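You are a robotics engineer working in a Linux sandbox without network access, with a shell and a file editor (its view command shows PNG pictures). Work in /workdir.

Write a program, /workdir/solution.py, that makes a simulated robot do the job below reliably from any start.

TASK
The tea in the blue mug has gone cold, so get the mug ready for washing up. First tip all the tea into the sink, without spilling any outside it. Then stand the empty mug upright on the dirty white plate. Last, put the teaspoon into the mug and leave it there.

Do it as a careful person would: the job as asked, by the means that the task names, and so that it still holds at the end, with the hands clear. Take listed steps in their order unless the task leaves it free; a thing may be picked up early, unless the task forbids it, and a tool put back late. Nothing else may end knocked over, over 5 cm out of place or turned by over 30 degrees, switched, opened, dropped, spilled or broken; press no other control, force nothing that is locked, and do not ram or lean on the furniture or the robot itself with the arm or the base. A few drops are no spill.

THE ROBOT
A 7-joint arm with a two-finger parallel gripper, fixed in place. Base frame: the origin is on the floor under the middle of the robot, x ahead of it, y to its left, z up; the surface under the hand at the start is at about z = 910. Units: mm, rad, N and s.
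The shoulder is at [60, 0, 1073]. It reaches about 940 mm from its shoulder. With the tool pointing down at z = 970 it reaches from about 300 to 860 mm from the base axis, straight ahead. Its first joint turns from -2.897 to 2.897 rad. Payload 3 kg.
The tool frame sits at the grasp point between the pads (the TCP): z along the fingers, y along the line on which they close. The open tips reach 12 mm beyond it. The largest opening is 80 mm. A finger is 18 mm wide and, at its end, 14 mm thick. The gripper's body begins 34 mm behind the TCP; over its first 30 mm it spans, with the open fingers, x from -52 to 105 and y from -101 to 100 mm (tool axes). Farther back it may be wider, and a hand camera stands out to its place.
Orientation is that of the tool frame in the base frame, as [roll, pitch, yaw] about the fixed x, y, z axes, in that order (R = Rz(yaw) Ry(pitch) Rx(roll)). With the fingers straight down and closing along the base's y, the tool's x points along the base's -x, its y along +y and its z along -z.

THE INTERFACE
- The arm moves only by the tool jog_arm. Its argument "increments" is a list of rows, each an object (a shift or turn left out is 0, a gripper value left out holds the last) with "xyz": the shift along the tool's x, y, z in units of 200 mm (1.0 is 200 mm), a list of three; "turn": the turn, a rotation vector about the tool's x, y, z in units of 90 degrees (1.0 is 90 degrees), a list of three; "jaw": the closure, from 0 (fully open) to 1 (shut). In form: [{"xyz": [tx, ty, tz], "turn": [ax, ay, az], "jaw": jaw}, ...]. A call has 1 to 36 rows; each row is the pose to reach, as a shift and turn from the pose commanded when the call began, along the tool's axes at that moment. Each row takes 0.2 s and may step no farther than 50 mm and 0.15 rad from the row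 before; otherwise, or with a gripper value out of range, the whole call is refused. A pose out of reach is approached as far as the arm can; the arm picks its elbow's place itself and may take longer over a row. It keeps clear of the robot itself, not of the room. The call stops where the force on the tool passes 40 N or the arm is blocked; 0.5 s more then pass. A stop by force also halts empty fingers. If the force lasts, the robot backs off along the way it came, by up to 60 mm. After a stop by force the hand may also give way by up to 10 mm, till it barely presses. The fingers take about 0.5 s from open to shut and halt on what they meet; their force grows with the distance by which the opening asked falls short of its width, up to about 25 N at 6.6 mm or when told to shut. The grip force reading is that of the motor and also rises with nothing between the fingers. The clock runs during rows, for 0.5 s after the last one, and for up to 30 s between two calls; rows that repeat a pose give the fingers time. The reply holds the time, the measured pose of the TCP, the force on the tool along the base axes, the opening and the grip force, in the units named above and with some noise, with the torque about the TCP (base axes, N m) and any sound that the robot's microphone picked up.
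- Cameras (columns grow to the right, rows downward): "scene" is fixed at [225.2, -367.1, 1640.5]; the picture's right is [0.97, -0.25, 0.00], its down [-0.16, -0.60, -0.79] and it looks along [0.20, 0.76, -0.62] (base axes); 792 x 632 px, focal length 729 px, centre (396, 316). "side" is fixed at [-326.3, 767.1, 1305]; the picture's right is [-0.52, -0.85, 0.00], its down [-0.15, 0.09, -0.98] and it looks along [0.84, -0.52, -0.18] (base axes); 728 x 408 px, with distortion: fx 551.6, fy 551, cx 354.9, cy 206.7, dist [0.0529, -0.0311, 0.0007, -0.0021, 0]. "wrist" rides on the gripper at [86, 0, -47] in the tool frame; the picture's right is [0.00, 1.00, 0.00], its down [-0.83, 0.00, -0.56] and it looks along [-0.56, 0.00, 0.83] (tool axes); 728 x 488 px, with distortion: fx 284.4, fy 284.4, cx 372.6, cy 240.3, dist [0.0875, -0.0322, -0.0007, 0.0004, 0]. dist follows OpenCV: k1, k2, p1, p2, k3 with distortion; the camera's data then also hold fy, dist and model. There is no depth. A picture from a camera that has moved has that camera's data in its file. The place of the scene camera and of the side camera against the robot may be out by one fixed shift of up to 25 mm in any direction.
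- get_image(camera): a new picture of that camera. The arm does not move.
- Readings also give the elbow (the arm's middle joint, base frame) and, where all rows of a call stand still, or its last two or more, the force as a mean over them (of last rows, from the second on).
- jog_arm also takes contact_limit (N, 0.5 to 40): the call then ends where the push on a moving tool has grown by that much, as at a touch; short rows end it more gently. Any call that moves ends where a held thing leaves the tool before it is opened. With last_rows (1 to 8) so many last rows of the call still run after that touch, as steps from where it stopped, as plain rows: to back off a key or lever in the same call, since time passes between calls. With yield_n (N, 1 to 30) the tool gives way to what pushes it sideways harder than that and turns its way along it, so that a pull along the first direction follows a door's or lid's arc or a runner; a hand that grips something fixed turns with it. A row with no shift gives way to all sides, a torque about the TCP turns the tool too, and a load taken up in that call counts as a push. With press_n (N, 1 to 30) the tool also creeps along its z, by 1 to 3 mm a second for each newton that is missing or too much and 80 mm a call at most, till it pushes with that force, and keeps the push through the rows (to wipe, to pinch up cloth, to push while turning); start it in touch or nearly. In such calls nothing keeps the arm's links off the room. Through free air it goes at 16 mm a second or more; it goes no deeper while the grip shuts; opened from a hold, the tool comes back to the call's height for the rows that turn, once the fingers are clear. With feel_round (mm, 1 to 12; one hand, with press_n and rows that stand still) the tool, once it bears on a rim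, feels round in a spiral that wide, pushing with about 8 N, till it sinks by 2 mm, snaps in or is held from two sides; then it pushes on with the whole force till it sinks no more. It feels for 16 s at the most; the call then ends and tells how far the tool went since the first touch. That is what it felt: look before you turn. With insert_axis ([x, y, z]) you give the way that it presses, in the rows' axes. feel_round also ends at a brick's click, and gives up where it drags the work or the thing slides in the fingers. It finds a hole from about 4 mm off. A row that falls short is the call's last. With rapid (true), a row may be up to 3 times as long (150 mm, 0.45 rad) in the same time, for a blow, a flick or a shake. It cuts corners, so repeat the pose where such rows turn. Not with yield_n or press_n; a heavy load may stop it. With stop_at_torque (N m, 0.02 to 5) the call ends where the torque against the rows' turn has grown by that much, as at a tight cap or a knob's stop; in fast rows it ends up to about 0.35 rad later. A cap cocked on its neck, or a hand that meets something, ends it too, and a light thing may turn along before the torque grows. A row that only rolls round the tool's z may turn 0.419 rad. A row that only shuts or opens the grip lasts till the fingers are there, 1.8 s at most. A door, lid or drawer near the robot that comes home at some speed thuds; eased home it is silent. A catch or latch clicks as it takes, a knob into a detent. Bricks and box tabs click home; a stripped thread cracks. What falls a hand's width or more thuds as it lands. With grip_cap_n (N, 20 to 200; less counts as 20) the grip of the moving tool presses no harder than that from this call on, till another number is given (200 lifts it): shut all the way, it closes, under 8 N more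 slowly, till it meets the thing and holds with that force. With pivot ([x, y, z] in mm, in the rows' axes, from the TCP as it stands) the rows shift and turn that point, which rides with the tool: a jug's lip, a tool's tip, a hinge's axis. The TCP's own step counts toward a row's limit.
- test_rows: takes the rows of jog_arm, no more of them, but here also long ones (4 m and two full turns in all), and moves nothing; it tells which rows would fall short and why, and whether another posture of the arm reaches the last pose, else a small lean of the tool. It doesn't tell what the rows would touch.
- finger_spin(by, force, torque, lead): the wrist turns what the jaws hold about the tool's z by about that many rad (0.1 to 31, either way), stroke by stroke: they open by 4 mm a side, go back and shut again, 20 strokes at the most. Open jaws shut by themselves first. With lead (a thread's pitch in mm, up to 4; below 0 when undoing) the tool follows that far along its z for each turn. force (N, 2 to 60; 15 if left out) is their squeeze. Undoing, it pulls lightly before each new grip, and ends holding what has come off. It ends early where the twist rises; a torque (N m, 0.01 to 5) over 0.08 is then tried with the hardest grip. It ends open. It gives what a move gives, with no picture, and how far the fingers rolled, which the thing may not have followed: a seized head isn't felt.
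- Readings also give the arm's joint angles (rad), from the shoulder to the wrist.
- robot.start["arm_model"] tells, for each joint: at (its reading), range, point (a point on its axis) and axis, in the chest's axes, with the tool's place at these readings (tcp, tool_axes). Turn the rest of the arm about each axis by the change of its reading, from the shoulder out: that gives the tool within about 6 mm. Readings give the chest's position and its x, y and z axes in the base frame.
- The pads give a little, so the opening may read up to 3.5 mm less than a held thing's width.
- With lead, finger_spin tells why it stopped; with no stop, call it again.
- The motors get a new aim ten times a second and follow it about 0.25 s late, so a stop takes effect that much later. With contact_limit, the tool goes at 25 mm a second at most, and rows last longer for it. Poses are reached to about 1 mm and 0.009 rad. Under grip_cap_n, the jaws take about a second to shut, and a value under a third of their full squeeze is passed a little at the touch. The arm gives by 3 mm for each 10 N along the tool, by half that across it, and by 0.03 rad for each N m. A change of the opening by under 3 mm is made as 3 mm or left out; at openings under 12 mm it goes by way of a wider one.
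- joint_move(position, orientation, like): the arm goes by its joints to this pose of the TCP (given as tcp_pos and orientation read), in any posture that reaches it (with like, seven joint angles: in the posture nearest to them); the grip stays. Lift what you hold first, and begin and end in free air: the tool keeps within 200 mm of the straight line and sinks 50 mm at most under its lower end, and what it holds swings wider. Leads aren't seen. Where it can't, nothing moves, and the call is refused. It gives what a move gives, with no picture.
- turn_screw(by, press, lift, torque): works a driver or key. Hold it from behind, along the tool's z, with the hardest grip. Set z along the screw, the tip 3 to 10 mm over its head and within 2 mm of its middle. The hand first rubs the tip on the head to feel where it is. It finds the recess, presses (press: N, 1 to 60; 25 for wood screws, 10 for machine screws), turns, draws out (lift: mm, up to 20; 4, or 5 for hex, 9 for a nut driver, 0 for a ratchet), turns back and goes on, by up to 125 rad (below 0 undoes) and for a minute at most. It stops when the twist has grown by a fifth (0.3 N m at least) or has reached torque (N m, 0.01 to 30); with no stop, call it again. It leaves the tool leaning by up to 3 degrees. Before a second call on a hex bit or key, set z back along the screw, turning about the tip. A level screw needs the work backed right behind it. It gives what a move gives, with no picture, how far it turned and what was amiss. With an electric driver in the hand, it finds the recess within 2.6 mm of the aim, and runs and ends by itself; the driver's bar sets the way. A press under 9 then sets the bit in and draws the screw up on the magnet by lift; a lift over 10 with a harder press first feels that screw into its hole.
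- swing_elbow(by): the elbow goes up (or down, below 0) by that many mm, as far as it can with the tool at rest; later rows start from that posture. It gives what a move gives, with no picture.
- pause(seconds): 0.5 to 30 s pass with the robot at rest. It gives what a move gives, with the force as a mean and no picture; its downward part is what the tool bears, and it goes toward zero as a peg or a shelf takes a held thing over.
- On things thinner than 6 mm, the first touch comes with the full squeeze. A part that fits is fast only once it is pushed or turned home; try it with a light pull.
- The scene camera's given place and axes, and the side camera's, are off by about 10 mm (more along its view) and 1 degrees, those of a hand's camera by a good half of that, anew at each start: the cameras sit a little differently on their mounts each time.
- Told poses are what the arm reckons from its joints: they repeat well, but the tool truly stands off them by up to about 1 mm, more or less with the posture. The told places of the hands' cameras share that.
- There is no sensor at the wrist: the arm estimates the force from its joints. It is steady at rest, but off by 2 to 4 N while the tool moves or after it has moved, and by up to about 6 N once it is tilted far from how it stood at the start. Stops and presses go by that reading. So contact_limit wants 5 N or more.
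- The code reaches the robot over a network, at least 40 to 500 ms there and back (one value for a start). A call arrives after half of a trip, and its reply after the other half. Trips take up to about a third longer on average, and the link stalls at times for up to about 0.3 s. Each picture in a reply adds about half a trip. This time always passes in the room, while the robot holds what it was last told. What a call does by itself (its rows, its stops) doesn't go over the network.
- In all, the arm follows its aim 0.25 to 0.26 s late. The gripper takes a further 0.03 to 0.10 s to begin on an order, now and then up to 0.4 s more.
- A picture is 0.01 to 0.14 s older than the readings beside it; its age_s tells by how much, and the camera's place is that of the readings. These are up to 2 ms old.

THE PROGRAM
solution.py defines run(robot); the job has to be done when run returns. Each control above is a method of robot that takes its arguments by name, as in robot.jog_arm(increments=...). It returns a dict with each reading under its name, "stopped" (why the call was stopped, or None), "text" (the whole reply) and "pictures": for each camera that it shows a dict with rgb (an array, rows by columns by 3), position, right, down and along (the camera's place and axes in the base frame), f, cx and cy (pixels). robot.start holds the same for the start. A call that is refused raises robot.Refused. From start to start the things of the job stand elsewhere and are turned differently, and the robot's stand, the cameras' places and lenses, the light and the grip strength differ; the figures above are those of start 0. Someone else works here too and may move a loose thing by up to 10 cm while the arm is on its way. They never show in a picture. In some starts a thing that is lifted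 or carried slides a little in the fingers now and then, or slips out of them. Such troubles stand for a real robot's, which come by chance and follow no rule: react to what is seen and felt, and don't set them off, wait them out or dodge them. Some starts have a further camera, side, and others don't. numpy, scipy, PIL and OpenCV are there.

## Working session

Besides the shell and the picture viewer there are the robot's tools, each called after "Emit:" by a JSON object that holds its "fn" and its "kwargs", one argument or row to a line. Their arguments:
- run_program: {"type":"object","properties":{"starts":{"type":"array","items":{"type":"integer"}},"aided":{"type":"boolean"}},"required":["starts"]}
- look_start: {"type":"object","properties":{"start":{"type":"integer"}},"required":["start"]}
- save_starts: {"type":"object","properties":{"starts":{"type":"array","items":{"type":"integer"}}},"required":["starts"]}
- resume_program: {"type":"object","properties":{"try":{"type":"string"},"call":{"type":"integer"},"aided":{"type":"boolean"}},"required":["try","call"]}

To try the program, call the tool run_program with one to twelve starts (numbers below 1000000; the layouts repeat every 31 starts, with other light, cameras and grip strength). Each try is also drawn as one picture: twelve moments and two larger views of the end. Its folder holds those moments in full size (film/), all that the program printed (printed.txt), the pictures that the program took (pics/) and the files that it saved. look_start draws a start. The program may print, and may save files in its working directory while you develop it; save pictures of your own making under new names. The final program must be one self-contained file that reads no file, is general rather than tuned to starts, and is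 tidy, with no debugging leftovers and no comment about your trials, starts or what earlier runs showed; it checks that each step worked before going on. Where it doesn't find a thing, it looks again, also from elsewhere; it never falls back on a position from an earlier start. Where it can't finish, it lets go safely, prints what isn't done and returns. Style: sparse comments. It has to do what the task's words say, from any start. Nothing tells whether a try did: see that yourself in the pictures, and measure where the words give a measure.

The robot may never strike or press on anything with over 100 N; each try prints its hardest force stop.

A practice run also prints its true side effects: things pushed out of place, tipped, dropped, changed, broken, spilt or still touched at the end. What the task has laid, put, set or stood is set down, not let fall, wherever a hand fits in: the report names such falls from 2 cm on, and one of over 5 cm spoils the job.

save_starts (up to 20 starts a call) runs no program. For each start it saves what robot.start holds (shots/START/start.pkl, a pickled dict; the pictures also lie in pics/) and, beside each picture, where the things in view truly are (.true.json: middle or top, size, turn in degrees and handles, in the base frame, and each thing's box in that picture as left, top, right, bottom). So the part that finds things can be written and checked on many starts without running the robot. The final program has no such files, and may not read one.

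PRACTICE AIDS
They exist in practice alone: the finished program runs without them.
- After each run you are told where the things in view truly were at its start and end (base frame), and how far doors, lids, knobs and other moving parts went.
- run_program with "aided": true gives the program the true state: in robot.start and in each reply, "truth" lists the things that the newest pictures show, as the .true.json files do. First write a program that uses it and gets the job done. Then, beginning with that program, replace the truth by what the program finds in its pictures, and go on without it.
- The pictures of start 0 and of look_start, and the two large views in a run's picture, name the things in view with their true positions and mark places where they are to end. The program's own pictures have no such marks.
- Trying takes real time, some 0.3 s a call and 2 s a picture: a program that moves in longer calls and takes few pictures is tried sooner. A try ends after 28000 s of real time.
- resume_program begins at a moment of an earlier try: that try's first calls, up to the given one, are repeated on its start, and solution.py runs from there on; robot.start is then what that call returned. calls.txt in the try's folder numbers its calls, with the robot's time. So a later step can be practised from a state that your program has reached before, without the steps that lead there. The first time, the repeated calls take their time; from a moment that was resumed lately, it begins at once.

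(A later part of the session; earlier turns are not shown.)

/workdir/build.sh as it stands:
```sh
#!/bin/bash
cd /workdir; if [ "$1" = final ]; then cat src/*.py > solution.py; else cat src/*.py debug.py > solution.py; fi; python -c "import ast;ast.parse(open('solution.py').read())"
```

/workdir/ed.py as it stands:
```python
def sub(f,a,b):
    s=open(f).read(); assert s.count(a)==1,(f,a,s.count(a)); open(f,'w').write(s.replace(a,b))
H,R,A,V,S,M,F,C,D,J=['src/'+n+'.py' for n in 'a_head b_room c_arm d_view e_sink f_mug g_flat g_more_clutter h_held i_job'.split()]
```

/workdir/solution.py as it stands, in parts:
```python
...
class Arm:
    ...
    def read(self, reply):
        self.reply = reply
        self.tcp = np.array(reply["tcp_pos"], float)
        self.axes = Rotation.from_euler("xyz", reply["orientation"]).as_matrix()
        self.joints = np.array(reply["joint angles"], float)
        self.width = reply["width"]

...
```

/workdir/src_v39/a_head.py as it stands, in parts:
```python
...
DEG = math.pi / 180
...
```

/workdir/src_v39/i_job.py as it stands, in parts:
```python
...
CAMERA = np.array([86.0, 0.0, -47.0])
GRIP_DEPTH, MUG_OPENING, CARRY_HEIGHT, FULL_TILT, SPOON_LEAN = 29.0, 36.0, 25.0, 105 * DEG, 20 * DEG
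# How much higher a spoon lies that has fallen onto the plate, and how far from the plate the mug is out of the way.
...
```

View /workdir/v/pic.png

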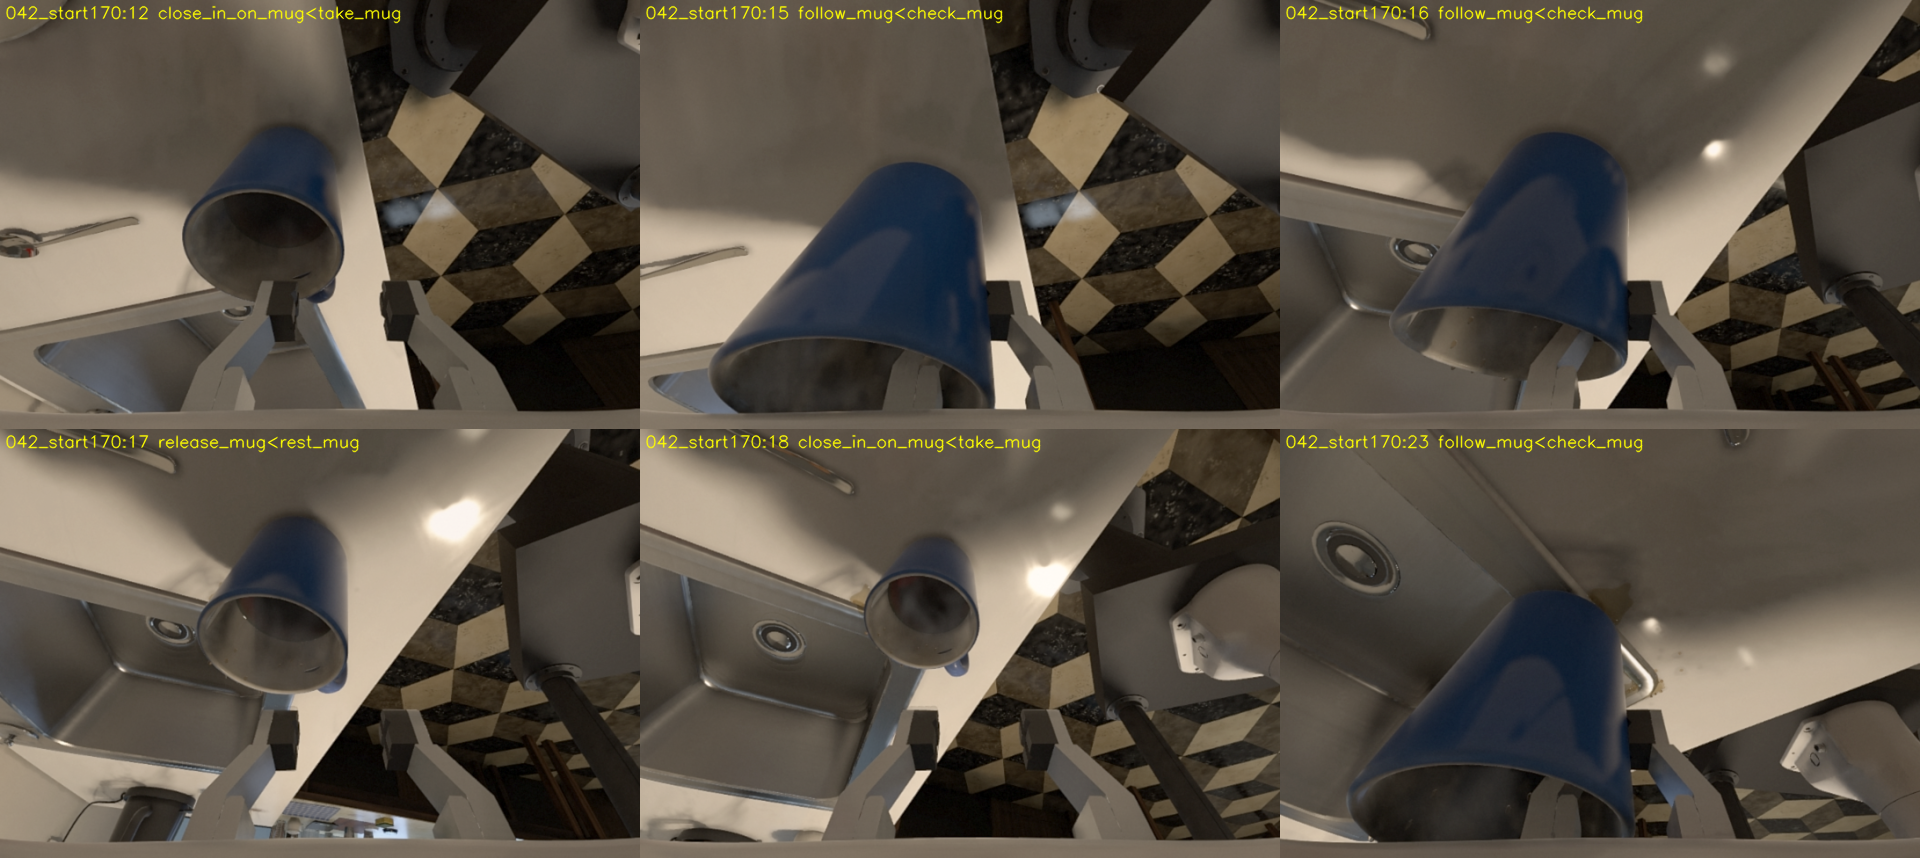

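```bash
cd /workdir && python - <<'EOF'
from ed import *
sub(J,"= 29.0, 36.0, 25.0, 105 * DEG, 20 * DEG","= 29.0, 36.0, 37.0, 105 * DEG, 20 * DEG")
EOF
./build.sh; grep -n CARRY_HEIGHT src/i_job.py | cut -c1-150
```

```text
10:GRIP_DEPTH, MUG_OPENING, CARRY_HEIGHT, FULL_TILT, SPOON_LEAN = 29.0, 36.0, 37.0, 105 * DEG, 20 * DEG
396:        self.drive([straight(arm.pose, shifted(arm.pose, UP * CARRY_HEIGHT))], step=10)
434:            height = np.interp(tilt / DEG, [0, 30, 60, 80, 105], [MUG_HEIGHT + CARRY_HEIGHT, 85, 50, 55, 95])
535:        self.withdraw(UP * max(COUNTER + CARRY_HEIGHT - in_room(self.held, arm.pose).foot[2], 12))
542:                options.append(Option(cost, [shifted(pose, UP * CARRY_HEIGHT)]))
546:        if self.touch_down(CARRY_HEIGHT + 20) is None or not self.holding():
```

Emit:
{"fn": "run_program", "kwargs": {
  "starts": [170],
  "aided": false
}}

```text
start 170: the program ran to its end; ended at 253 s after 109 calls; force stops 0; side effects: none; picture: runs/043_start170/film.png
truly, at the start (base frame, mm): mug middle [320.0, 351.0, 957.0], turned 145.0 degrees; sink bowl middle [257.0, 779.0, 752.0], turned -45.0 degrees; side plate middle [561.0, 257.0, 920.0], turned -83.0 degrees; teaspoon middle [483.0, 496.0, 917.0], turned 42.0 degrees
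truly, at the end (base frame, mm): mug middle [579.0, 267.0, 964.0], turned 25.0 degrees; sink bowl middle [257.0, 779.0, 752.0], turned -45.0 degrees; side plate middle [561.0, 257.0, 920.0], turned -83.0 degrees; teaspoon middle [570.0, 281.0, 987.0], turned -104.0 degrees; lid middle [832.0, 209.0, 1111.0], turned -40.0 degrees; steel milk jug middle [724.0, 130.0, 965.0], turned -145.0 degrees; long life milk carton middle [832.0, 209.0, 1011.0], turned -40.0 degrees; dish brush middle [672.0, 530.0, 930.0], turned 135.0 degrees; lid middle [832.0, 464.0, 1017.0], turned -45.0 degrees; tea tin middle [832.0, 464.0, 966.0], turned -45.0 degrees
truly, parts that move: tap spout turns from 0 (shut) to 60 (open) degrees: 0 at the start, 0 to 0 on the way, 0 at the end; soap pump slides from 0 (shut) to 13 (open) mm: -0 at the start, -0 to -0 on the way, -0 at the end; tap lever turns from 0 (shut) to 40 (open) degrees: 0 at the start, 0 to 0 on the way, 0 at the end
Setback: the mug slid in the fingers
```

```bash
cd /workdir && d=$(ls -d runs/*_start170 | tail -1); echo $d; cut -c1-140 $d/trace.txt | sed -n '/take_mug t/,/stand_mug t/p' | grep -v standing_mug
```

```text
runs/043_start170
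10 take_mug t 35.8
10    choose the mug n=17 cost 0.6 legs 1 clear 20 strain 0.0  0s
12     fit_mount [335.2 341.  910. ] [ -4.6   3.4 -12.6   0.3   0.   -0.5] 0.82
13     held_mug [-0.   0.4 -0.1] [ 0.  -0.3] 0.97 w36.0
14     held_mug [-0.6  0.9 -0.2] [ 0.2 -0.7] 0.97 w4.4
15     held_mug [ 4.3  3.3 15.4] [-3.  -2.3] 0.76 w4.2
15  FAIL in take_mug the mug slid in the fingers tcp [ 351.9 -292.6  102.8] w 4.2
15 free_hand t 80.7
15 rest_mug t 80.7
15    choose a bare spot n=150 cost 0.2 legs 1 clear 37 strain 0.0  0s
15    touch_down 26.600000000000136 z 1000.8 11s
16 take_mug t 92.0
16    choose the mug n=17 cost 0.3 legs 1 clear 20 strain 0.0  0s
18     fit_mount [341.2 336.8 910. ] [ -4.2   3.3 -12.1   0.4   0.2  -0.4] 0.77
19     held_mug [-0.5  0.2  0.1] [ 0.  -0.1] 0.96 w36.2
20     held_mug [-0.4  1.2  0.6] [ 0.1 -0.9] 0.97 w4.4
21     held_mug [-0.7  2.   2.1] [-0.4 -1.6] 0.93 w4.4
21 pour t 106.5
22     held_mug [0.  1.7 1.2] [-0.1 -1.4] 0.84 w4.4
23     held_mug [0.5 1.4 1. ] [ 0.2 -1.1] 0.94 w4.4
24     held_mug [1.2 1.5 1. ] [-0.4 -1.2] 1.00 w4.4
25     held_mug [-0.4  1.   3.4] [ 0.3 -0.8] 0.93 w4.2
26     held_mug [0.4 1.9 4.5] [ 0.1 -1.5] 1.00 w4.2
26 stand_mug t 139.2
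```

```bash
cd /workdir && for f in runs/042_*/trace.txt; do echo "$(dirname $f | cut -d/ -f2): room $(grep -m1 fit_room $f | awk '{print $NF}') $(grep -h 'FAIL\|SHORT\|UNWIND\|overview\|search' $f | cut -c1-52 | tr -s ' ' | tr '\n' ';')"; done
```

```text
042_start159: room 0.69 15 FAIL in take_mug the mug slid in the fingers tcp;
042_start170: room 0.71 16 FAIL in pour the mug slid in the fingers tcp [ 2;
042_start171: room 0.81 
042_start172: room 0.92 16 FAIL in pour the mug slid in the fingers tcp [ 2;29 FAIL in stand_mug the mug slid in the fingers tc;
042_start173: room 0.63 
042_start174: room 0.76 
042_start175: room 0.88 
042_start176: room 0.86 29 FAIL in choose no clear way to the spoon tcp [33;
042_start177: room 0.86 16 FAIL in pour the mug slid in the fingers tcp [25;
042_start178: room 0.94 
042_start179: room 0.88 
042_start180: room 0.67 
```

Emit:
{"fn": "run_program", "kwargs": {
  "starts": [181,182,183,184,185,186,187,188,189,190,191,192],
  "aided": false
}}

```text
start 181: the program ran to its end; ended at 217 s after 85 calls; force stops 0; side effects: none; picture: runs/044_start181/film.png
truly, at the start (base frame, mm): mug middle [649.0, 71.0, 957.0], turned -152.0 degrees; sink bowl middle [682.0, 369.0, 752.0], turned -90.0 degrees; side plate middle [503.0, -271.0, 920.0], turned 1.0 degrees; teaspoon middle [578.0, -103.0, 917.0], turned 168.0 degrees; lid middle [686.0, -440.0, 1111.0], turned -85.0 degrees
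truly, at the end (base frame, mm): mug middle [517.0, -284.0, 964.0], turned -32.0 degrees; sink bowl middle [682.0, 369.0, 752.0], turned -90.0 degrees; side plate middle [503.0, -271.0, 920.0], turned 1.0 degrees; teaspoon middle [519.0, -266.0, 986.0], turned -150.0 degrees; lid middle [686.0, -440.0, 1111.0], turned -85.0 degrees; steel milk jug middle [506.0, -473.0, 965.0], turned 170.0 degrees; long life milk carton middle [686.0, -440.0, 1011.0], turned -85.0 degrees
truly, parts that move: tap spout turns from 0 (shut) to 60 (open) degrees: 0 at the start, 0 to 0 on the way, 0 at the end; soap pump slides from 0 (shut) to 13 (open) mm: -0 at the start, -0 to -0 on the way, -0 at the end; tap lever turns from 0 (shut) to 40 (open) degrees: 0 at the start, 0 to 0 on the way, 0 at the end

start 182: the program ran to its end; ended at 197 s after 84 calls; force stops 0; side effects: none; picture: runs/044_start182/film.png
truly, at the start (base frame, mm): mug middle [340.0, 356.0, 957.0], turned 69.0 degrees; sink bowl middle [257.0, 779.0, 752.0], turned -45.0 degrees; side plate middle [563.0, 266.0, 920.0], turned 136.0 degrees; teaspoon middle [500.0, 555.0, 917.0], turned 146.0 degrees
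truly, at the end (base frame, mm): mug middle [580.0, 270.0, 964.0], turned 0.0 degrees; sink bowl middle [257.0, 779.0, 752.0], turned -45.0 degrees; side plate middle [563.0, 266.0, 920.0], turned 136.0 degrees; teaspoon middle [559.0, 288.0, 985.0], turned -75.0 degrees; steel milk jug middle [654.0, 60.0, 965.0], turned -145.0 degrees; lid middle [832.0, 209.0, 1111.0], turned -40.0 degrees; long life milk carton middle [832.0, 209.0, 1011.0], turned -40.0 degrees; dish brush middle [672.0, 530.0, 930.0], turned 135.0 degrees; lid middle [832.0, 464.0, 1017.0], turned -45.0 degrees; tea tin middle [832.0, 464.0, 966.0], turned -45.0 degrees
truly, parts that move: tap spout turns from 0 (shut) to 60 (open) degrees: 0 at the start, 0 to 0 on the way, 0 at the end; soap pump slides from 0 (shut) to 13 (open) mm: -0 at the start, -0 to -0 on the way, -0 at the end; tap lever turns from 0 (shut) to 40 (open) degrees: 0 at the start, 0 to 0 on the way, 0 at the end

start 183: the program ran to its end; ended at 224 s after 99 calls; force stops 0; side effects: none; picture: runs/044_start183/film.png
truly, at the start (base frame, mm): mug middle [358.0, 429.0, 957.0], turned -57.0 degrees; sink bowl middle [257.0, 779.0, 752.0], turned -45.0 degrees; side plate middle [472.0, 247.0, 920.0], turned -58.0 degrees; teaspoon middle [552.0, 562.0, 917.0], turned -53.0 degrees
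truly, at the end (base frame, mm): mug middle [490.0, 245.0, 964.0], turned -9.0 degrees; sink bowl middle [257.0, 779.0, 752.0], turned -45.0 degrees; side plate middle [472.0, 247.0, 920.0], turned -58.0 degrees; teaspoon middle [469.0, 266.0, 985.0], turned -79.0 degrees; lid middle [832.0, 209.0, 1111.0], turned -40.0 degrees; steel milk jug middle [728.0, 58.0, 965.0], turned -145.0 degrees; long life milk carton middle [832.0, 209.0, 1011.0], turned -40.0 degrees; dish brush middle [672.0, 530.0, 930.0], turned 135.0 degrees
truly, parts that move: tap spout turns from 0 (shut) to 60 (open) degrees: 0 at the start, 0 to 0 on the way, 0 at the end; soap pump slides from 0 (shut) to 13 (open) mm: -0 at the start, -0 to -0 on the way, -0 at the end; tap lever turns from 0 (shut) to 40 (open) degrees: 0 at the start, 0 to 0 on the way, 0 at the end
Setback: the mug slid in the fingers

start 184: the program ran to its end; ended at 235 s after 82 calls; force stops 0; side effects: none; picture: runs/044_start184/film.png
truly, at the start (base frame, mm): mug middle [312.0, 359.0, 958.0], turned 50.0 degrees; sink bowl middle [257.0, 708.0, 752.0], turned -45.0 degrees; side plate middle [636.0, 284.0, 920.0], turned 45.0 degrees; teaspoon middle [413.0, 296.0, 917.0], turned 40.0 degrees; tap spout middle [367.0, 818.0, 1182.0], turned to 0.0 degrees (shut 0.0, open 60.0); soap pump middle [594.0, 630.0, 1037.0], slid to -0.0 (shut 0.0, open 13.0)
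truly, at the end (base frame, mm): mug middle [634.0, 300.0, 964.0], turned 88.0 degrees; sink bowl middle [257.0, 708.0, 752.0], turned -45.0 degrees; side plate middle [636.0, 284.0, 920.0], turned 45.0 degrees; teaspoon middle [639.0, 299.0, 985.0], turned -106.0 degrees; lid middle [832.0, 139.0, 1111.0], turned -40.0 degrees; long life milk carton middle [832.0, 139.0, 1011.0], turned -40.0 degrees; steel milk jug middle [668.0, 3.0, 965.0], turned -145.0 degrees; lid middle [832.0, 393.0, 1017.0], turned -45.0 degrees; tea tin middle [832.0, 393.0, 966.0], turned -45.0 degrees; dish brush middle [672.0, 460.0, 930.0], turned 135.0 degrees; washing-up liquid middle [740.0, 542.0, 1022.0], turned -35.0 degrees; soap pump middle [594.0, 630.0, 1037.0], slid to -0.0 (shut 0.0, open 13.0)
truly, parts that move: tap spout turns from 0 (shut) to 60 (open) degrees: 0 at the start, 0 to 0 on the way, 0 at the end; soap pump slides from 0 (shut) to 13 (open) mm: -0 at the start, -0 to -0 on the way, -0 at the end; tap lever turns from 0 (shut) to 40 (open) degrees: 0 at the start, 0 to 0 on the way, 0 at the end; left service counter cupboard door turns from 0 (shut) to 94 (open) degrees: 0 at the start, 0 to 0 on the way, 0 at the end

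start 185: the program ran to its end; ended at 255 s after 94 calls; force stops 0; side effects: none; picture: runs/044_start185/film.png
truly, at the start (base frame, mm): mug middle [449.0, 328.0, 957.0], turned 75.0 degrees; sink bowl middle [293.0, 673.0, 752.0], turned -45.0 degrees; side plate middle [583.0, 162.0, 920.0], turned 165.0 degrees; teaspoon middle [522.0, 467.0, 918.0], turned -41.0 degrees; soap pump middle [630.0, 595.0, 1037.0], slid to -0.0 (shut 0.0, open 13.0)
truly, at the end (base frame, mm): mug middle [601.0, 163.0, 964.0], turned 3.0 degrees; sink bowl middle [293.0, 673.0, 752.0], turned -45.0 degrees; side plate middle [583.0, 162.0, 920.0], turned 165.0 degrees; teaspoon middle [586.0, 180.0, 985.0], turned -106.0 degrees; steel milk jug middle [757.0, 22.0, 965.0], turned -145.0 degrees; lid middle [867.0, 103.0, 1111.0], turned -40.0 degrees; long life milk carton middle [867.0, 103.0, 1011.0], turned -40.0 degrees; dish brush middle [707.0, 424.0, 930.0], turned 135.0 degrees; lid middle [867.0, 358.0, 1017.0], turned -45.0 degrees
truly, parts that move: soap pump slides from 0 (shut) to 13 (open) mm: -0 at the start, -0 to -0 on the way, -0 at the end; tap spout turns from 0 (shut) to 60 (open) degrees: 0 at the start, 0 to 0 on the way, 0 at the end; tap lever turns from 0 (shut) to 40 (open) degrees: 0 at the start, 0 to 0 on the way, 0 at the end

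start 186: the program ran to its end; ended at 249 s after 102 calls; force stops 0; side effects: none; picture: runs/044_start186/film.png
truly, at the start (base frame, mm): mug middle [370.0, 218.0, 957.0], turned 144.0 degrees; sink bowl middle [293.0, 673.0, 752.0], turned -45.0 degrees; side plate middle [564.0, 139.0, 920.0], turned 45.0 degrees; teaspoon middle [602.0, 324.0, 917.0], turned 110.0 degrees; lid middle [867.0, 103.0, 1111.0], turned -40.0 degrees
truly, at the end (base frame, mm): mug middle [581.0, 137.0, 964.0], turned -15.0 degrees; sink bowl middle [293.0, 673.0, 752.0], turned -45.0 degrees; side plate middle [564.0, 139.0, 920.0], turned 45.0 degrees; teaspoon middle [576.0, 128.0, 985.0], turned 141.0 degrees; steel milk jug middle [677.0, -58.0, 965.0], turned -145.0 degrees; lid middle [867.0, 103.0, 1111.0], turned -40.0 degrees; long life milk carton middle [867.0, 103.0, 1011.0], turned -40.0 degrees; lid middle [867.0, 358.0, 1017.0], turned -45.0 degrees; dish brush middle [707.0, 424.0, 930.0], turned 135.0 degrees
truly, parts that move: tap spout turns from 0 (shut) to 60 (open) degrees: 0 at the start, 0 to 0 on the way, 0 at the end; soap pump slides from 0 (shut) to 13 (open) mm: -0 at the start, -0 to -0 on the way, -0 at the end; tap lever turns from 0 (shut) to 40 (open) degrees: 0 at the start, 0 to 0 on the way, 0 at the end

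start 187: the program ran to its end; ended at 239 s after 108 calls; force stops 0; side effects: none; picture: runs/044_start187/film.png
truly, at the start (base frame, mm): mug middle [325.0, 435.0, 957.0], turned 45.0 degrees; sink bowl middle [257.0, 779.0, 752.0], turned -45.0 degrees; side plate middle [477.0, 282.0, 920.0], turned -78.0 degrees; teaspoon middle [445.0, 537.0, 917.0], turned -164.0 degrees; steel milk jug middle [636.0, 43.0, 965.0], turned -145.0 degrees; lid middle [832.0, 209.0, 1111.0], turned -40.0 degrees; long life milk carton middle [832.0, 209.0, 1011.0], turned -40.0 degrees
truly, at the end (base frame, mm): mug middle [495.0, 278.0, 964.0], turned -21.0 degrees; sink bowl middle [257.0, 779.0, 752.0], turned -45.0 degrees; side plate middle [477.0, 282.0, 920.0], turned -78.0 degrees; teaspoon middle [496.0, 279.0, 986.0], turned 164.0 degrees; steel milk jug middle [636.0, 43.0, 965.0], turned -145.0 degrees; lid middle [832.0, 209.0, 1111.0], turned -40.0 degrees; dish brush middle [672.0, 530.0, 930.0], turned 135.0 degrees; long life milk carton middle [832.0, 209.0, 1011.0], turned -40.0 degrees
truly, parts that move: tap spout turns from 0 (shut) to 60 (open) degrees: 0 at the start, 0 to 0 on the way, 0 at the end; soap pump slides from 0 (shut) to 13 (open) mm: -0 at the start, -0 to -0 on the way, -0 at the end; tap lever turns from 0 (shut) to 40 (open) degrees: 0 at the start, 0 to 0 on the way, 0 at the end
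Setback: the mug slid in the fingers

start 188: the program ran to its end; ended at 322 s after 141 calls; force stops 0; side effects: none; picture: runs/044_start188/film.png
truly, at the start (base frame, mm): mug middle [407.0, 446.0, 957.0], turned 45.0 degrees; sink bowl middle [257.0, 708.0, 752.0], turned -45.0 degrees; side plate middle [523.0, 130.0, 920.0], turned 153.0 degrees; teaspoon middle [508.0, 382.0, 917.0], turned -128.0 degrees; tap spout middle [367.0, 818.0, 1182.0], turned to 0.0 degrees (shut 0.0, open 60.0); soap pump middle [594.0, 630.0, 1037.0], slid to -0.0 (shut 0.0, open 13.0)
truly, at the end (base frame, mm): mug middle [541.0, 129.0, 964.0], turned -9.0 degrees; sink bowl middle [257.0, 708.0, 752.0], turned -45.0 degrees; side plate middle [523.0, 130.0, 920.0], turned 153.0 degrees; teaspoon middle [530.0, 151.0, 986.0], turned -105.0 degrees; steel milk jug middle [718.0, 54.0, 965.0], turned -145.0 degrees; lid middle [832.0, 139.0, 1111.0], turned -40.0 degrees; long life milk carton middle [832.0, 139.0, 1011.0], turned -40.0 degrees
truly, parts that move: tap spout turns from 0 (shut) to 60 (open) degrees: 0 at the start, 0 to 0 on the way, 0 at the end; soap pump slides from 0 (shut) to 13 (open) mm: -0 at the start, -0 to -0 on the way, -0 at the end; tap lever turns from 0 (shut) to 40 (open) degrees: 0 at the start, 0 to 0 on the way, 0 at the end
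Setback: the mug slid in the fingers
Setback: the mug slid in the fingers
Setback: the spoon left the fingers

start 189: the program ran to its end; ended at 199 s after 86 calls; force stops 0; side effects: none; picture: runs/044_start189/film.png
truly, at the start (base frame, mm): mug middle [305.0, 301.0, 957.0], turned -127.0 degrees; sink bowl middle [222.0, 673.0, 752.0], turned -45.0 degrees; side plate middle [503.0, 129.0, 920.0], turned 43.0 degrees; teaspoon middle [385.0, 228.0, 917.0], turned -143.0 degrees; tap spout middle [332.0, 783.0, 1182.0], turned to 0.0 degrees (shut 0.0, open 60.0); soap pump middle [559.0, 595.0, 1037.0], slid to -0.0 (shut 0.0, open 13.0)
truly, at the end (base frame, mm): mug middle [520.0, 136.0, 964.0], turned 33.0 degrees; sink bowl middle [222.0, 673.0, 752.0], turned -45.0 degrees; side plate middle [503.0, 129.0, 920.0], turned 43.0 degrees; teaspoon middle [510.0, 146.0, 986.0], turned -105.0 degrees; steel milk jug middle [595.0, -69.0, 965.0], turned -145.0 degrees; lid middle [796.0, 103.0, 1111.0], turned -40.0 degrees; long life milk carton middle [796.0, 103.0, 1011.0], turned -40.0 degrees
truly, parts that move: tap spout turns from 0 (shut) to 60 (open) degrees: 0 at the start, 0 to 0 on the way, 0 at the end; soap pump slides from 0 (shut) to 13 (open) mm: -0 at the start, -0 to -0 on the way, -0 at the end; tap lever turns from 0 (shut) to 40 (open) degrees: 0 at the start, 0 to 0 on the way, 0 at the end; left service counter cupboard door turns from 0 (shut) to 94 (open) degrees: 0 at the start, 0 to 0 on the way, 0 at the end

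start 190: the program ran to its end; ended at 215 s after 82 calls; force stops 0; side effects: none; picture: runs/044_start190/film.png
truly, at the start (base frame, mm): mug middle [408.0, 377.0, 957.0], turned 45.0 degrees; sink bowl middle [257.0, 637.0, 752.0], turned -45.0 degrees; side plate middle [477.0, 146.0, 920.0], turned 85.0 degrees; teaspoon middle [651.0, 228.0, 917.0], turned -35.0 degrees
truly, at the end (base frame, mm): mug middle [468.0, 163.0, 964.0], turned 110.0 degrees; sink bowl middle [257.0, 637.0, 752.0], turned -45.0 degrees; side plate middle [477.0, 146.0, 920.0], turned 85.0 degrees; teaspoon middle [474.0, 164.0, 985.0], turned -92.0 degrees; steel milk jug middle [720.0, -15.0, 965.0], turned -145.0 degrees; lid middle [832.0, 68.0, 1111.0], turned -40.0 degrees; dish brush middle [672.0, 389.0, 930.0], turned 135.0 degrees; long life milk carton middle [832.0, 68.0, 1011.0], turned -40.0 degrees
truly, parts that move: tap spout turns from 0 (shut) to 60 (open) degrees: 0 at the start, 0 to 0 on the way, 0 at the end; soap pump slides from 0 (shut) to 13 (open) mm: -0 at the start, -0 to -0 on the way, -0 at the end; tap lever turns from 0 (shut) to 40 (open) degrees: 0 at the start, 0 to 0 on the way, 0 at the end

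start 191: the program ran to its end; ended at 212 s after 88 calls; force stops 0; side effects: none; picture: runs/044_start191/film.png
truly, at the start (base frame, mm): mug middle [454.0, 353.0, 957.0], turned -60.0 degrees; sink bowl middle [257.0, 708.0, 752.0], turned -45.0 degrees; side plate middle [556.0, 170.0, 920.0], turned -132.0 degrees; teaspoon middle [651.0, 349.0, 917.0], turned -57.0 degrees; lid middle [832.0, 138.0, 1111.0], turned -40.0 degrees; dish brush middle [672.0, 459.0, 930.0], turned 135.0 degrees; long life milk carton middle [832.0, 138.0, 1011.0], turned -40.0 degrees; steel milk jug middle [714.0, 2.0, 965.0], turned -145.0 degrees
truly, at the end (base frame, mm): mug middle [570.0, 164.0, 964.0], turned -21.0 degrees; sink bowl middle [257.0, 708.0, 752.0], turned -45.0 degrees; side plate middle [556.0, 170.0, 920.0], turned -132.0 degrees; teaspoon middle [557.0, 190.0, 986.0], turned -106.0 degrees; lid middle [832.0, 138.0, 1111.0], turned -40.0 degrees; steel milk jug middle [714.0, 2.0, 965.0], turned -145.0 degrees; long life milk carton middle [832.0, 138.0, 1011.0], turned -40.0 degrees; lid middle [832.0, 393.0, 1017.0], turned -45.0 degrees; dish brush middle [672.0, 459.0, 930.0], turned 135.0 degrees; tea tin middle [832.0, 393.0, 966.0], turned -45.0 degrees
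truly, parts that move: tap spout turns from 0 (shut) to 60 (open) degrees: 0 at the start, 0 to 0 on the way, 0 at the end; soap pump slides from 0 (shut) to 13 (open) mm: -0 at the start, -0 to -0 on the way, -0 at the end; tap lever turns from 0 (shut) to 40 (open) degrees: 0 at the start, 0 to 0 on the way, 0 at the end

start 192: the program ran to its end; ended at 295 s after 131 calls; force stops 0; side effects: none; picture: runs/044_start192/film.png
truly, at the start (base frame, mm): mug middle [162.0, -416.0, 957.0], turned -128.0 degrees; sink bowl middle [708.0, -257.0, 752.0], turned -135.0 degrees; side plate middle [227.0, -618.0, 920.0], turned -119.0 degrees; teaspoon middle [430.0, -519.0, 917.0], turned 129.0 degrees; steel milk jug middle [1.0, -665.0, 965.0], turned 125.0 degrees; lid middle [139.0, -831.0, 1111.0], turned -130.0 degrees; long life milk carton middle [139.0, -831.0, 1011.0], turned -130.0 degrees
truly, at the end (base frame, mm): mug middle [234.0, -634.0, 964.0], turned -79.0 degrees; sink bowl middle [708.0, -257.0, 752.0], turned -135.0 degrees; side plate middle [227.0, -618.0, 920.0], turned -119.0 degrees; teaspoon middle [251.0, -619.0, 986.0], turned 161.0 degrees; lid middle [139.0, -831.0, 1111.0], turned -130.0 degrees; steel milk jug middle [1.0, -665.0, 965.0], turned 125.0 degrees; long life milk carton middle [139.0, -831.0, 1011.0], turned -130.0 degrees; lid middle [393.0, -831.0, 1017.0], turned -135.0 degrees; dish brush middle [460.0, -672.0, 930.0], turned 45.0 degrees; tea tin middle [393.0, -831.0, 966.0], turned -135.0 degrees; washing-up liquid middle [542.0, -739.0, 1022.0], turned -125.0 degrees; soap pump middle [630.0, -594.0, 1037.0], slid to -0.0 (shut 0.0, open 13.0)
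truly, parts that move: tap spout turns from 0 (shut) to 60 (open) degrees: 0 at the start, 0 to 0 on the way, 0 at the end; soap pump slides from 0 (shut) to 13 (open) mm: -0 at the start, -0 to -0 on the way, -0 at the end; tap lever turns from 0 (shut) to 40 (open) degrees: 0 at the start, 0 to 0 on the way, 0 at the end
Setback: the spoon left the fingers
Setback: the spoon left the fingers
```

```bash
cd /workdir && ./build.sh final && wc -l solution.py && grep -n "print(" solution.py; grep -n "open(\|pickle\|truth\|debug\|trace" solution.py; grep -n "#" solution.py | head -80; python -c "import ast;ast.parse(open('solution.py').read());print('ok')"
```

```text
1927 solution.py
1921:            print(f"Setback: {trouble}")
1926:        print(f"The hand could not be freed: {trouble}")
1927:    print("Not done: " + "; ".join(job.undone()))
19:# Sizes of the things, in mm.
24:# From the handle's end: distance, half width and height as it lies.
29:# The fitted kitchen, from the middle of the sink: x to the right, y to the back, z above the counter.
50:# foot: middle of the base; axis: toward the opening; ear: toward the handle.
52:# end: end of the handle; axis: toward the bowl.
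121:# ---------------------------------------------------------------- room
204:# ---------------------------------------------------------------- arm
221:# Along the forearm and along the wrist's pitch axis, from the wrist; then the radius.
484:# ---------------------------------------------------------------- pictures
577:# ---------------------------------------------------------------- finding the sink
656:# ---------------------------------------------------------------- fitting outlines
704:# ---------------------------------------------------------------- finding the mug
786:# ---------------------------------------------------------------- finding plate and spoon
813:        # edges: strength times exp(2i * direction); busy: sharp, or unlike what lies round it.
903:# ---------------------------------------------------------------- finding what else stands about
959:# ---------------------------------------------------------------- things in the hand, and checks
1092:# ---------------------------------------------------------------- the job
1094:# Where the hand stops to look round: place in the kitchen, the way it looks and its pitch.
1096:# Where the lip is kept over the basin, and the way that the tea runs.
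1100:# How much higher a spoon lies that has fallen onto the plate, and how far from the plate the mug is out of the way.
1104:# A pose to go to, poses to follow in straight lines from there, and what the caller wants to know of it.
1173:    # ---- moving
1245:    # ---- looking
1423:    # ---- the mug
1639:    # ---- the spoon
1867:    # ---- after a setback
ok
```

```bash
cd /workdir && sed -n 1,420p solution.py
```

```text
"""Tip the tea into the sink, stand the mug on the plate, put the teaspoon into the mug."""
import contextlib
import copy
import itertools
import math
from collections import namedtuple

import cv2
import numpy as np
from scipy import ndimage
from scipy.optimize import least_squares
from scipy.spatial import cKDTree
from scipy.spatial.transform import Rotation

DEG = math.pi / 180
UP = np.array([0.0, 0.0, 1.0])
COUNTER = 910.0

# Sizes of the things, in mm.
MUG_RADIUS, MUG_HEIGHT, MUG_WALL, MUG_FLOOR = 39.0, 95.0, 4.5, 8.0
MUG_EAR = np.array([[50, 85], [62, 81], [70, 72], [73, 60], [70, 48], [62, 37], [51, 29]], float)
PLATE_RADIUS, PLATE_HEIGHT, PLATE_FLOOR = 99.0, 20.0, 6.0
SPOON_LENGTH = 140.0
# From the handle's end: distance, half width and height as it lies.
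SPOON_SHAPE = np.array([[0, 1, 3], [4, 4.2, 3], [20, 4.4, 2], [40, 3.9, 5.5], [60, 3.1, 9], [80, 2.1, 12.5],
                        [93, 2.2, 12], [96, 3.2, 10], [98, 6.3, 10], [101, 9.4, 10], [107, 13, 9], [116, 14.3, 9],
                        [125, 13.2, 8], [133, 9.6, 8], [138, 5.8, 8], [141, 2, 8]])

# The fitted kitchen, from the middle of the sink: x to the right, y to the back, z above the counter.
BASIN = (-214, -190, 214, 187)
FLANGE = (-251, -223, 251, 282)
FRONT_EDGE, BACK_WALL, SIDE_WALL = -318, 308, 900
COUNTER_BOXES = np.array([
    [[-2000, FRONT_EDGE, -900], [BASIN[0], BACK_WALL, 2]],
    [[BASIN[2], FRONT_EDGE, -900], [SIDE_WALL, BACK_WALL, 0]],
    [[FLANGE[0], FRONT_EDGE, -900], [FLANGE[2], BASIN[1], 4]],
    [[FLANGE[0], BASIN[3], -900], [FLANGE[2], BACK_WALL, 4]],
    [[BASIN[0], BASIN[1], -900], [BASIN[2], BASIN[3], -150]]], float)
WALL_BOXES = np.array([
    [[-2000, BACK_WALL, -900], [2000, 900, 2000]],
    [[SIDE_WALL, -2000, -900], [2000, 900, 2000]],
    [[265, -35, 470], [SIDE_WALL, BACK_WALL, 1500]]], float)
PIPES = [
    (27, [[0, 218, 0], [0, 218, 280]]),
    (18, [[0, 218, 280], [0, 195, 338], [0, 135, 360], [0, 72, 338], [0, 45, 280], [0, 37, 225]]),
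    (16, [[0, 220, 60], [58, 222, 60], [66, 224, 160]]),
    (24, [[314, 204, 0], [314, 204, 135]]),
    (9, [[314, 204, 140], [222, 104, 137]])]

# foot: middle of the base; axis: toward the opening; ear: toward the handle.
Mug = namedtuple("Mug", "foot axis ear")
# end: end of the handle; axis: toward the bowl.
Spoon = namedtuple("Spoon", "end axis")


class Failure(Exception):
    """A step didn't work."""


class Slip(Failure):
    """A held thing moved in the fingers or left them."""


class NoWay(Failure):
    def __init__(self, goal):
        super().__init__(f"no clear way to {goal}")


def unit(v):
    return np.asarray(v, float) / (np.linalg.norm(v) + 1e-12)


def heading(angle):
    return np.array([math.cos(angle), math.sin(angle), 0.0])


def bearing(v):
    return math.atan2(v[1], v[0])


def wrap(angle):
    return (angle + math.pi) % (2 * math.pi) - math.pi


def angle_between(a, b):
    return math.acos(np.clip(unit(a) @ unit(b), -1, 1))


def gap(a, b):
    """Distance between two points as seen from above."""
    return math.hypot(a[0] - b[0], a[1] - b[1])


def at_height(point, z):
    return np.array([point[0], point[1], z], float)


def turned(rotvec):
    return Rotation.from_rotvec(np.asarray(rotvec, float)).as_matrix()


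def rotvec_of(matrix):
    return Rotation.from_matrix(matrix).as_rotvec()


def swing(a, b):
    """Shortest rotation vector that takes direction a to direction b."""
    return unit(np.cross(a, b)) * angle_between(a, b)


def pointing_down(yaw, pitch=0.0):
    """Tool axes with x at this yaw and the fingers pitched from straight down toward x."""
    c, s = math.cos(yaw), math.sin(yaw)
    return np.array([[c, s, 0], [s, -c, 0], [0, 0, -1.0]]) @ turned([0, pitch, 0])


def grid(*ranges):
    return np.stack(np.meshgrid(*ranges, indexing="ij"), -1).astype(float)


# ---------------------------------------------------------------- room

def box_distance(points, boxes):
    excess = np.maximum(boxes[:, 0] - points[:, None], points[:, None] - boxes[:, 1])
    return (np.linalg.norm(np.maximum(excess, 0), axis=2) + np.minimum(excess.max(2), 0)).min(1)


def line_distance(points, corners):
    a, step = corners[:-1], np.diff(corners, axis=0)
    offset = points[:, None] - a
    along = np.clip((offset * step).sum(2) / (step * step).sum(1), 0, 1)
    return np.linalg.norm(offset - along[..., None] * step, axis=2).min(1)


def cylinder_distance(points, foot, axis, radius, height):
    along = (points - foot) @ axis
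    side = np.linalg.norm(points - foot - along[:, None] * axis, axis=1) - radius
    end = np.maximum(-along, along - height)
    return np.hypot(np.maximum(side, 0), np.maximum(end, 0)) + np.minimum(np.maximum(side, end), 0)


def ear_points(mug):
    return mug.foot + MUG_EAR[:, :1] * mug.ear + MUG_EAR[:, 1:] * mug.axis


def spoon_point(spoon, along):
    return spoon.end + along * spoon.axis


def spoon_line(spoon):
    return spoon_point(spoon, np.linspace(0, SPOON_LENGTH, 8)[:, None]) + 8 * UP


class Room:
    """The kitchen in the robot's frame, with the things last seen standing in it."""

    def __init__(self, x, y, yaw):
        self.origin, self.yaw = np.array([x, y, COUNTER]), yaw
        self.axes = turned([0, 0, yaw])
        self.mug = self.plate = self.spoon = None
        self.set_clutter([])

    def set_clutter(self, things):
        self.clutter = things
        self.clutter_tree = cKDTree(np.vstack(things)) if things else None

    def local(self, points):
        return (np.asarray(points, float) - self.origin) @ self.axes

    def world(self, points):
        return np.asarray(points, float) @ self.axes.T + self.origin

    def on_counter(self, points, margin=0.0):
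        x, y = np.moveaxis(self.local(points)[..., :2], -1, 0)
        basin = (x > BASIN[0] - margin) & (x < BASIN[2] + margin) & (y > BASIN[1] - margin)
        return (y > FRONT_EDGE + margin) & (y < BACK_WALL - margin) & (x < SIDE_WALL - margin) & ~basin

    def on_bare_counter(self, points, margin):
        """On the counter, and off the sink's raised flange."""
        x, y = np.moveaxis(self.local(points)[..., :2], -1, 0)
        return self.on_counter(points, margin) & ((x > FLANGE[2] + margin) | (y < FLANGE[1] - margin))

    def over_plate(self, spoon):
        return min(gap(point, self.plate) for point in spoon_line(spoon)) < PLATE_RADIUS - 8

    def distance(self, points, ignore=()):
        local = self.local(points)
        found = [box_distance(local, WALL_BOXES)]
        found += [line_distance(local, np.array(pipe, float)) - radius for radius, pipe in PIPES]
        if "counter" not in ignore:
            found.append(box_distance(local, COUNTER_BOXES))
        if self.clutter and "clutter" not in ignore:
            found.append(self.clutter_tree.query(points, distance_upper_bound=150)[0] - 2)
        if self.mug is not None and "mug" not in ignore:
            found.append(cylinder_distance(points, self.mug.foot, self.mug.axis, MUG_RADIUS, MUG_HEIGHT))
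            found.append(line_distance(points, ear_points(self.mug)) - 8)
        if self.plate is not None and "plate" not in ignore:
            found.append(cylinder_distance(points, self.plate, UP, PLATE_RADIUS, PLATE_HEIGHT))
        if self.spoon is not None and "spoon" not in ignore:
            found.append(line_distance(points, self.spoon.end + np.outer([0, SPOON_LENGTH], self.spoon.axis)) - 9)
        return np.min(found, axis=0)


# ---------------------------------------------------------------- arm

def balls(radius, points):
    points = np.reshape(points, (-1, 3))
    return np.c_[points, np.full(len(points), radius)]


HAND_BALLS = np.vstack([
    balls(11, grid([-12, 12], np.linspace(-91, 91, 13), [-46])),
    balls(13, grid([-17, 17], np.linspace(-89, 89, 11), [-70, -100])),
    balls(10, grid([-43], [-16, 0, 16], [-46, -66, -86])),
    balls(8, [[40, 0, -86], [55, 0, -78], [70, 0, -70]]),
    balls(23, [[93, 0, -57]]),
    balls(28, [[25, -58, -128]]),
    balls(48, [[0, 0, -135], [0, 0, -170]]),
    balls(54, [[0, 0, -207], [0, 0, -245]])])
NO_LOAD = np.empty((0, 4))
# Along the forearm and along the wrist's pitch axis, from the wrist; then the radius.
FOREARM_BALLS = np.array([[0, 0, 56], [0, 75, 55], [-60, 85, 45], [-120, 75, 45], [-200, 25, 62], [-290, 0, 64]], float)


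def finger_balls(opening):
    side = np.array([[7, 5, 8], [7, -6, 8], [12, -17, 9], [17, -28, 10]], float)
    return np.array([[x, sign * (opening / 2 + y), z, radius]
                     for y, z, radius in side for sign in (-1, 1) for x in (-3, 3)])


def mug_balls(mug):
    across = np.cross(mug.axis, mug.ear)
    ring = [33 * (math.cos(a) * mug.ear + math.sin(a) * across) for a in np.arange(12) * 30 * DEG]
    wall = [mug.foot + r + h * mug.axis for r in ring for h in (7, 34, 61, 88)]
    return np.vstack([balls(7, wall), balls(8, ear_points(mug))])


def spoon_balls(spoon):
    return np.vstack([balls(6, spoon.end + np.outer(np.arange(5, 95, 12), spoon.axis)),
                      balls(13, spoon.end + np.outer([105, 116, 127], spoon.axis))])


def yaw_and_lean(axes):
    lean = swing(-UP, axes[:, 2])
    return bearing((turned(-lean) @ axes)[:, 0]), lean


def straight(start, goal, laps=0):
    """A leg maps 0..1 to a pose (position, axes); this one goes straight, with laps extra full turns."""
    (yaw0, lean0), (yaw1, lean1) = yaw_and_lean(start[1]), yaw_and_lean(goal[1])
    spin = wrap(yaw1 - yaw0) + 2 * math.pi * laps
    return lambda u: (start[0] + u * (goal[0] - start[0]),
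                      turned(lean0 + u * (lean1 - lean0)) @ pointing_down(yaw0 + u * spin))


def shifted(pose, by):
    return pose[0] + by, pose[1]


def steps_needed(leg, step, turn):
    poses = [leg(u) for u in np.linspace(0, 1, 9)]
    return 8 * max(max(np.linalg.norm(b[0] - a[0]) / step, np.linalg.norm(rotvec_of(a[1].T @ b[1])) / turn)
                   for a, b in zip(poses, poses[1:]))


class Chain:
    """The arm's kinematics, from the model that the robot gives."""

    def __init__(self, start):
        model, chest = start["arm_model"], np.array(start["chest position"])
        self.zero = np.array(model["at"])
        self.low, self.high = np.array(model["range"]).T
        self.middle = (self.low + self.high) / 2
        self.points = np.array(model["point"]) + chest
        self.axes = np.array([unit(a) for a in model["axis"]])
        self.tcp = np.array(model["tcp"]) + chest
        self.tool = Rotation.from_matrix(np.array(model["tool_axes"]).T).as_matrix()

    def forward(self, joints):
        turns = turned(self.axes * (joints - self.zero)[:, None])
        total, shift = np.eye(3), np.zeros(3)
        points, axes = np.empty((7, 3)), np.empty((7, 3))
        for i in range(7):
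            points[i], axes[i] = total @ self.points[i] + shift, total @ self.axes[i]
            total = total @ turns[i]
            shift = points[i] - total @ self.points[i]
        return total @ self.tcp + shift, total @ self.tool, points, axes

    def follow(self, joints, pose, steps=10):
        """Joints nearest to the given ones that reach the pose well inside their ranges, or None."""
        for _ in range(steps):
            tcp, tool, points, axes = self.forward(joints)
            error = np.r_[(pose[0] - tcp) / 300, rotvec_of(pose[1] @ tool.T)]
            if np.abs(error).max() < 2e-3:
                return joints
            free = np.ones(7)
            jacobian = np.vstack([np.cross(axes, tcp - points).T / 300, axes.T])
            for _ in range(3):
                part = jacobian * free
                step = part.T @ np.linalg.solve(part @ part.T + 1e-3 * np.eye(6), error)
                stuck = np.where(step > 0, joints + step > self.high - 0.06, joints + step < self.low + 0.06)
                stuck &= step != 0
                if not stuck.any():
                    break
                free[stuck] = 0
            joints = joints + step * ~stuck * min(1, 0.25 / (np.abs(step).max() + 1e-9))
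        return None

    def forearm_balls(self, joints):
        _, _, points, axes = self.forward(joints)
        return np.c_[points[5] + FOREARM_BALLS[:, :2] @ axes[4:6], FOREARM_BALLS[:, 2]]


def strain(joints):
    """Zero in an easy posture; it grows as the elbow folds up, the wrist straightens or a link twists."""
    twist = max(abs(joints[2]) - 2.2, 0) + max(abs(joints[4]) - 1.6, 0)
    return 4 * max(joints[3] - 2.8, 0) + 4 * max(0.7 - joints[5], 0) + 2 * twist


Plan = namedtuple("Plan", "legs pose joints clearance strain")


class Arm:
    def __init__(self, robot):
        self.robot, self.chain = robot, Chain(robot.start)
        self.room = None
        self.load = NO_LOAD
        self.read(robot.start)

    def read(self, reply):
        self.reply = reply
        self.tcp = np.array(reply["tcp_pos"], float)
        self.axes = Rotation.from_euler("xyz", reply["orientation"]).as_matrix()
        self.joints = np.array(reply["joint angles"], float)
        self.width = reply["width"]

    @property
    def pose(self):
        return self.tcp, self.axes

    def here(self):
        return Plan([], self.pose, self.joints, math.inf, 0)

    def clearance(self, poses, touch=(), opening=None, load=None):
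        """Least room round the hand at these poses; fingers and load may meet what touch names."""
        fingers = finger_balls(self.width if opening is None else opening)
        tips = np.vstack([fingers, self.load if load is None else load])
        least = math.inf
        for shape, ignore in ((HAND_BALLS, ()), (tips, touch)):
            centres = np.vstack([tcp + shape[:, :3] @ axes.T for tcp, axes in poses])
            least = min(least, (self.room.distance(centres, ignore) - np.tile(shape[:, 3], len(poses))).min())
        return least

    def forearm_clearance(self, postures):
        links = np.vstack([self.chain.forearm_balls(joints) for joints in postures])
        return (self.room.distance(links[:, :3]) - links[:, 3]).min()

    def extend(self, plan, leg, **shape):
        """The plan with one more leg, or None where the joints can't follow it."""
        if plan is None:
            return None
        poses = [leg(u) for u in np.linspace(0, 1, 2 + int(steps_needed(leg, 22, 0.13)))[1:]]
        postures = [plan.joints]
        for pose in poses:
            postures.append(self.chain.follow(postures[-1], pose))
            if postures[-1] is None:
                return None
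        clearance = min(plan.clearance, self.clearance(poses, **shape), self.forearm_clearance(postures[1:]))
        return Plan(plan.legs + [leg], poses[-1], postures[-1], clearance, max(plan.strain, *map(strain, postures[1:])))

    def direct(self, plan, goal, **shape):
        return plan and self.extend(plan, straight(plan.pose, goal), **shape)

    def wrist_roll(self, pose):
        """Roughly the last joint's angle, from the middle of its range, after the shorter turn to this pose."""
        spin = wrap(yaw_and_lean(pose[1])[0] - yaw_and_lean(self.axes)[0])
        return self.joints[6] - self.chain.middle[6] + wrap(bearing(pose[0]) - bearing(self.tcp)) - spin

    def effort(self, pose):
        """A cost for turning the wrist to this pose, high near the ends of its range."""
        roll = wrap(self.wrist_roll(pose))
        return 0.25 * abs(roll - self.wrist_roll(self.pose)) + 3 * max(abs(roll) - 2.2, 0)

    def posture(self, pose):
        """Joints that reach the pose with the elbow up, or None."""
        roll = wrap(bearing(pose[0]) - yaw_and_lean(pose[1])[0] + math.pi - self.chain.middle[6])
        easy = np.array([bearing(pose[0]), -0.1, 0, 2.1, 0, 1.2, self.chain.middle[6] + 0.9 * roll])
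        return self.chain.follow(easy, pose, 30)

    def discomfort(self, pose):
        joints = self.posture(pose)
        return 4 if joints is None else strain(joints)

    def route(self, goal, enough=18.0, **shape):
        """A way through free air to the goal: straight if that is clear, else higher or round the front."""
        start = self.here()
        first, last = start.pose, goal
        ends = [self.clearance([pose], **shape) for pose in (first, last)]
        if ends[1] < 3:
            return None
        enough = min(enough, min(ends) - 1)
        roll = self.wrist_roll(last)
        rolls = {n: abs(roll - 2 * math.pi * n) for n in (0, -1, 1)}
        laps = [n for n in sorted(rolls, key=rolls.get) if rolls[n] < 4.2]
        found = []
        for corners, n in itertools.product(self.detours(first, last), laps):
            legs, pose = [], first
            for point, turns in corners:
                after = (point, last[1] if turns else pose[1])
                legs.append(straight(pose, after, n if turns else 0))
                pose = after
            plan = start
            for leg in legs:
                plan = self.extend(plan, leg, **shape)
            if plan is not None and plan.clearance >= min(enough, 6):
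                added_strain = plan.strain - max(strain(self.joints), strain(plan.joints))
                flaw = max(enough - plan.clearance, 0) + 6 * max(added_strain - 0.3, 0)
                found.append((flaw, plan))
                if flaw == 0:
                    break
```

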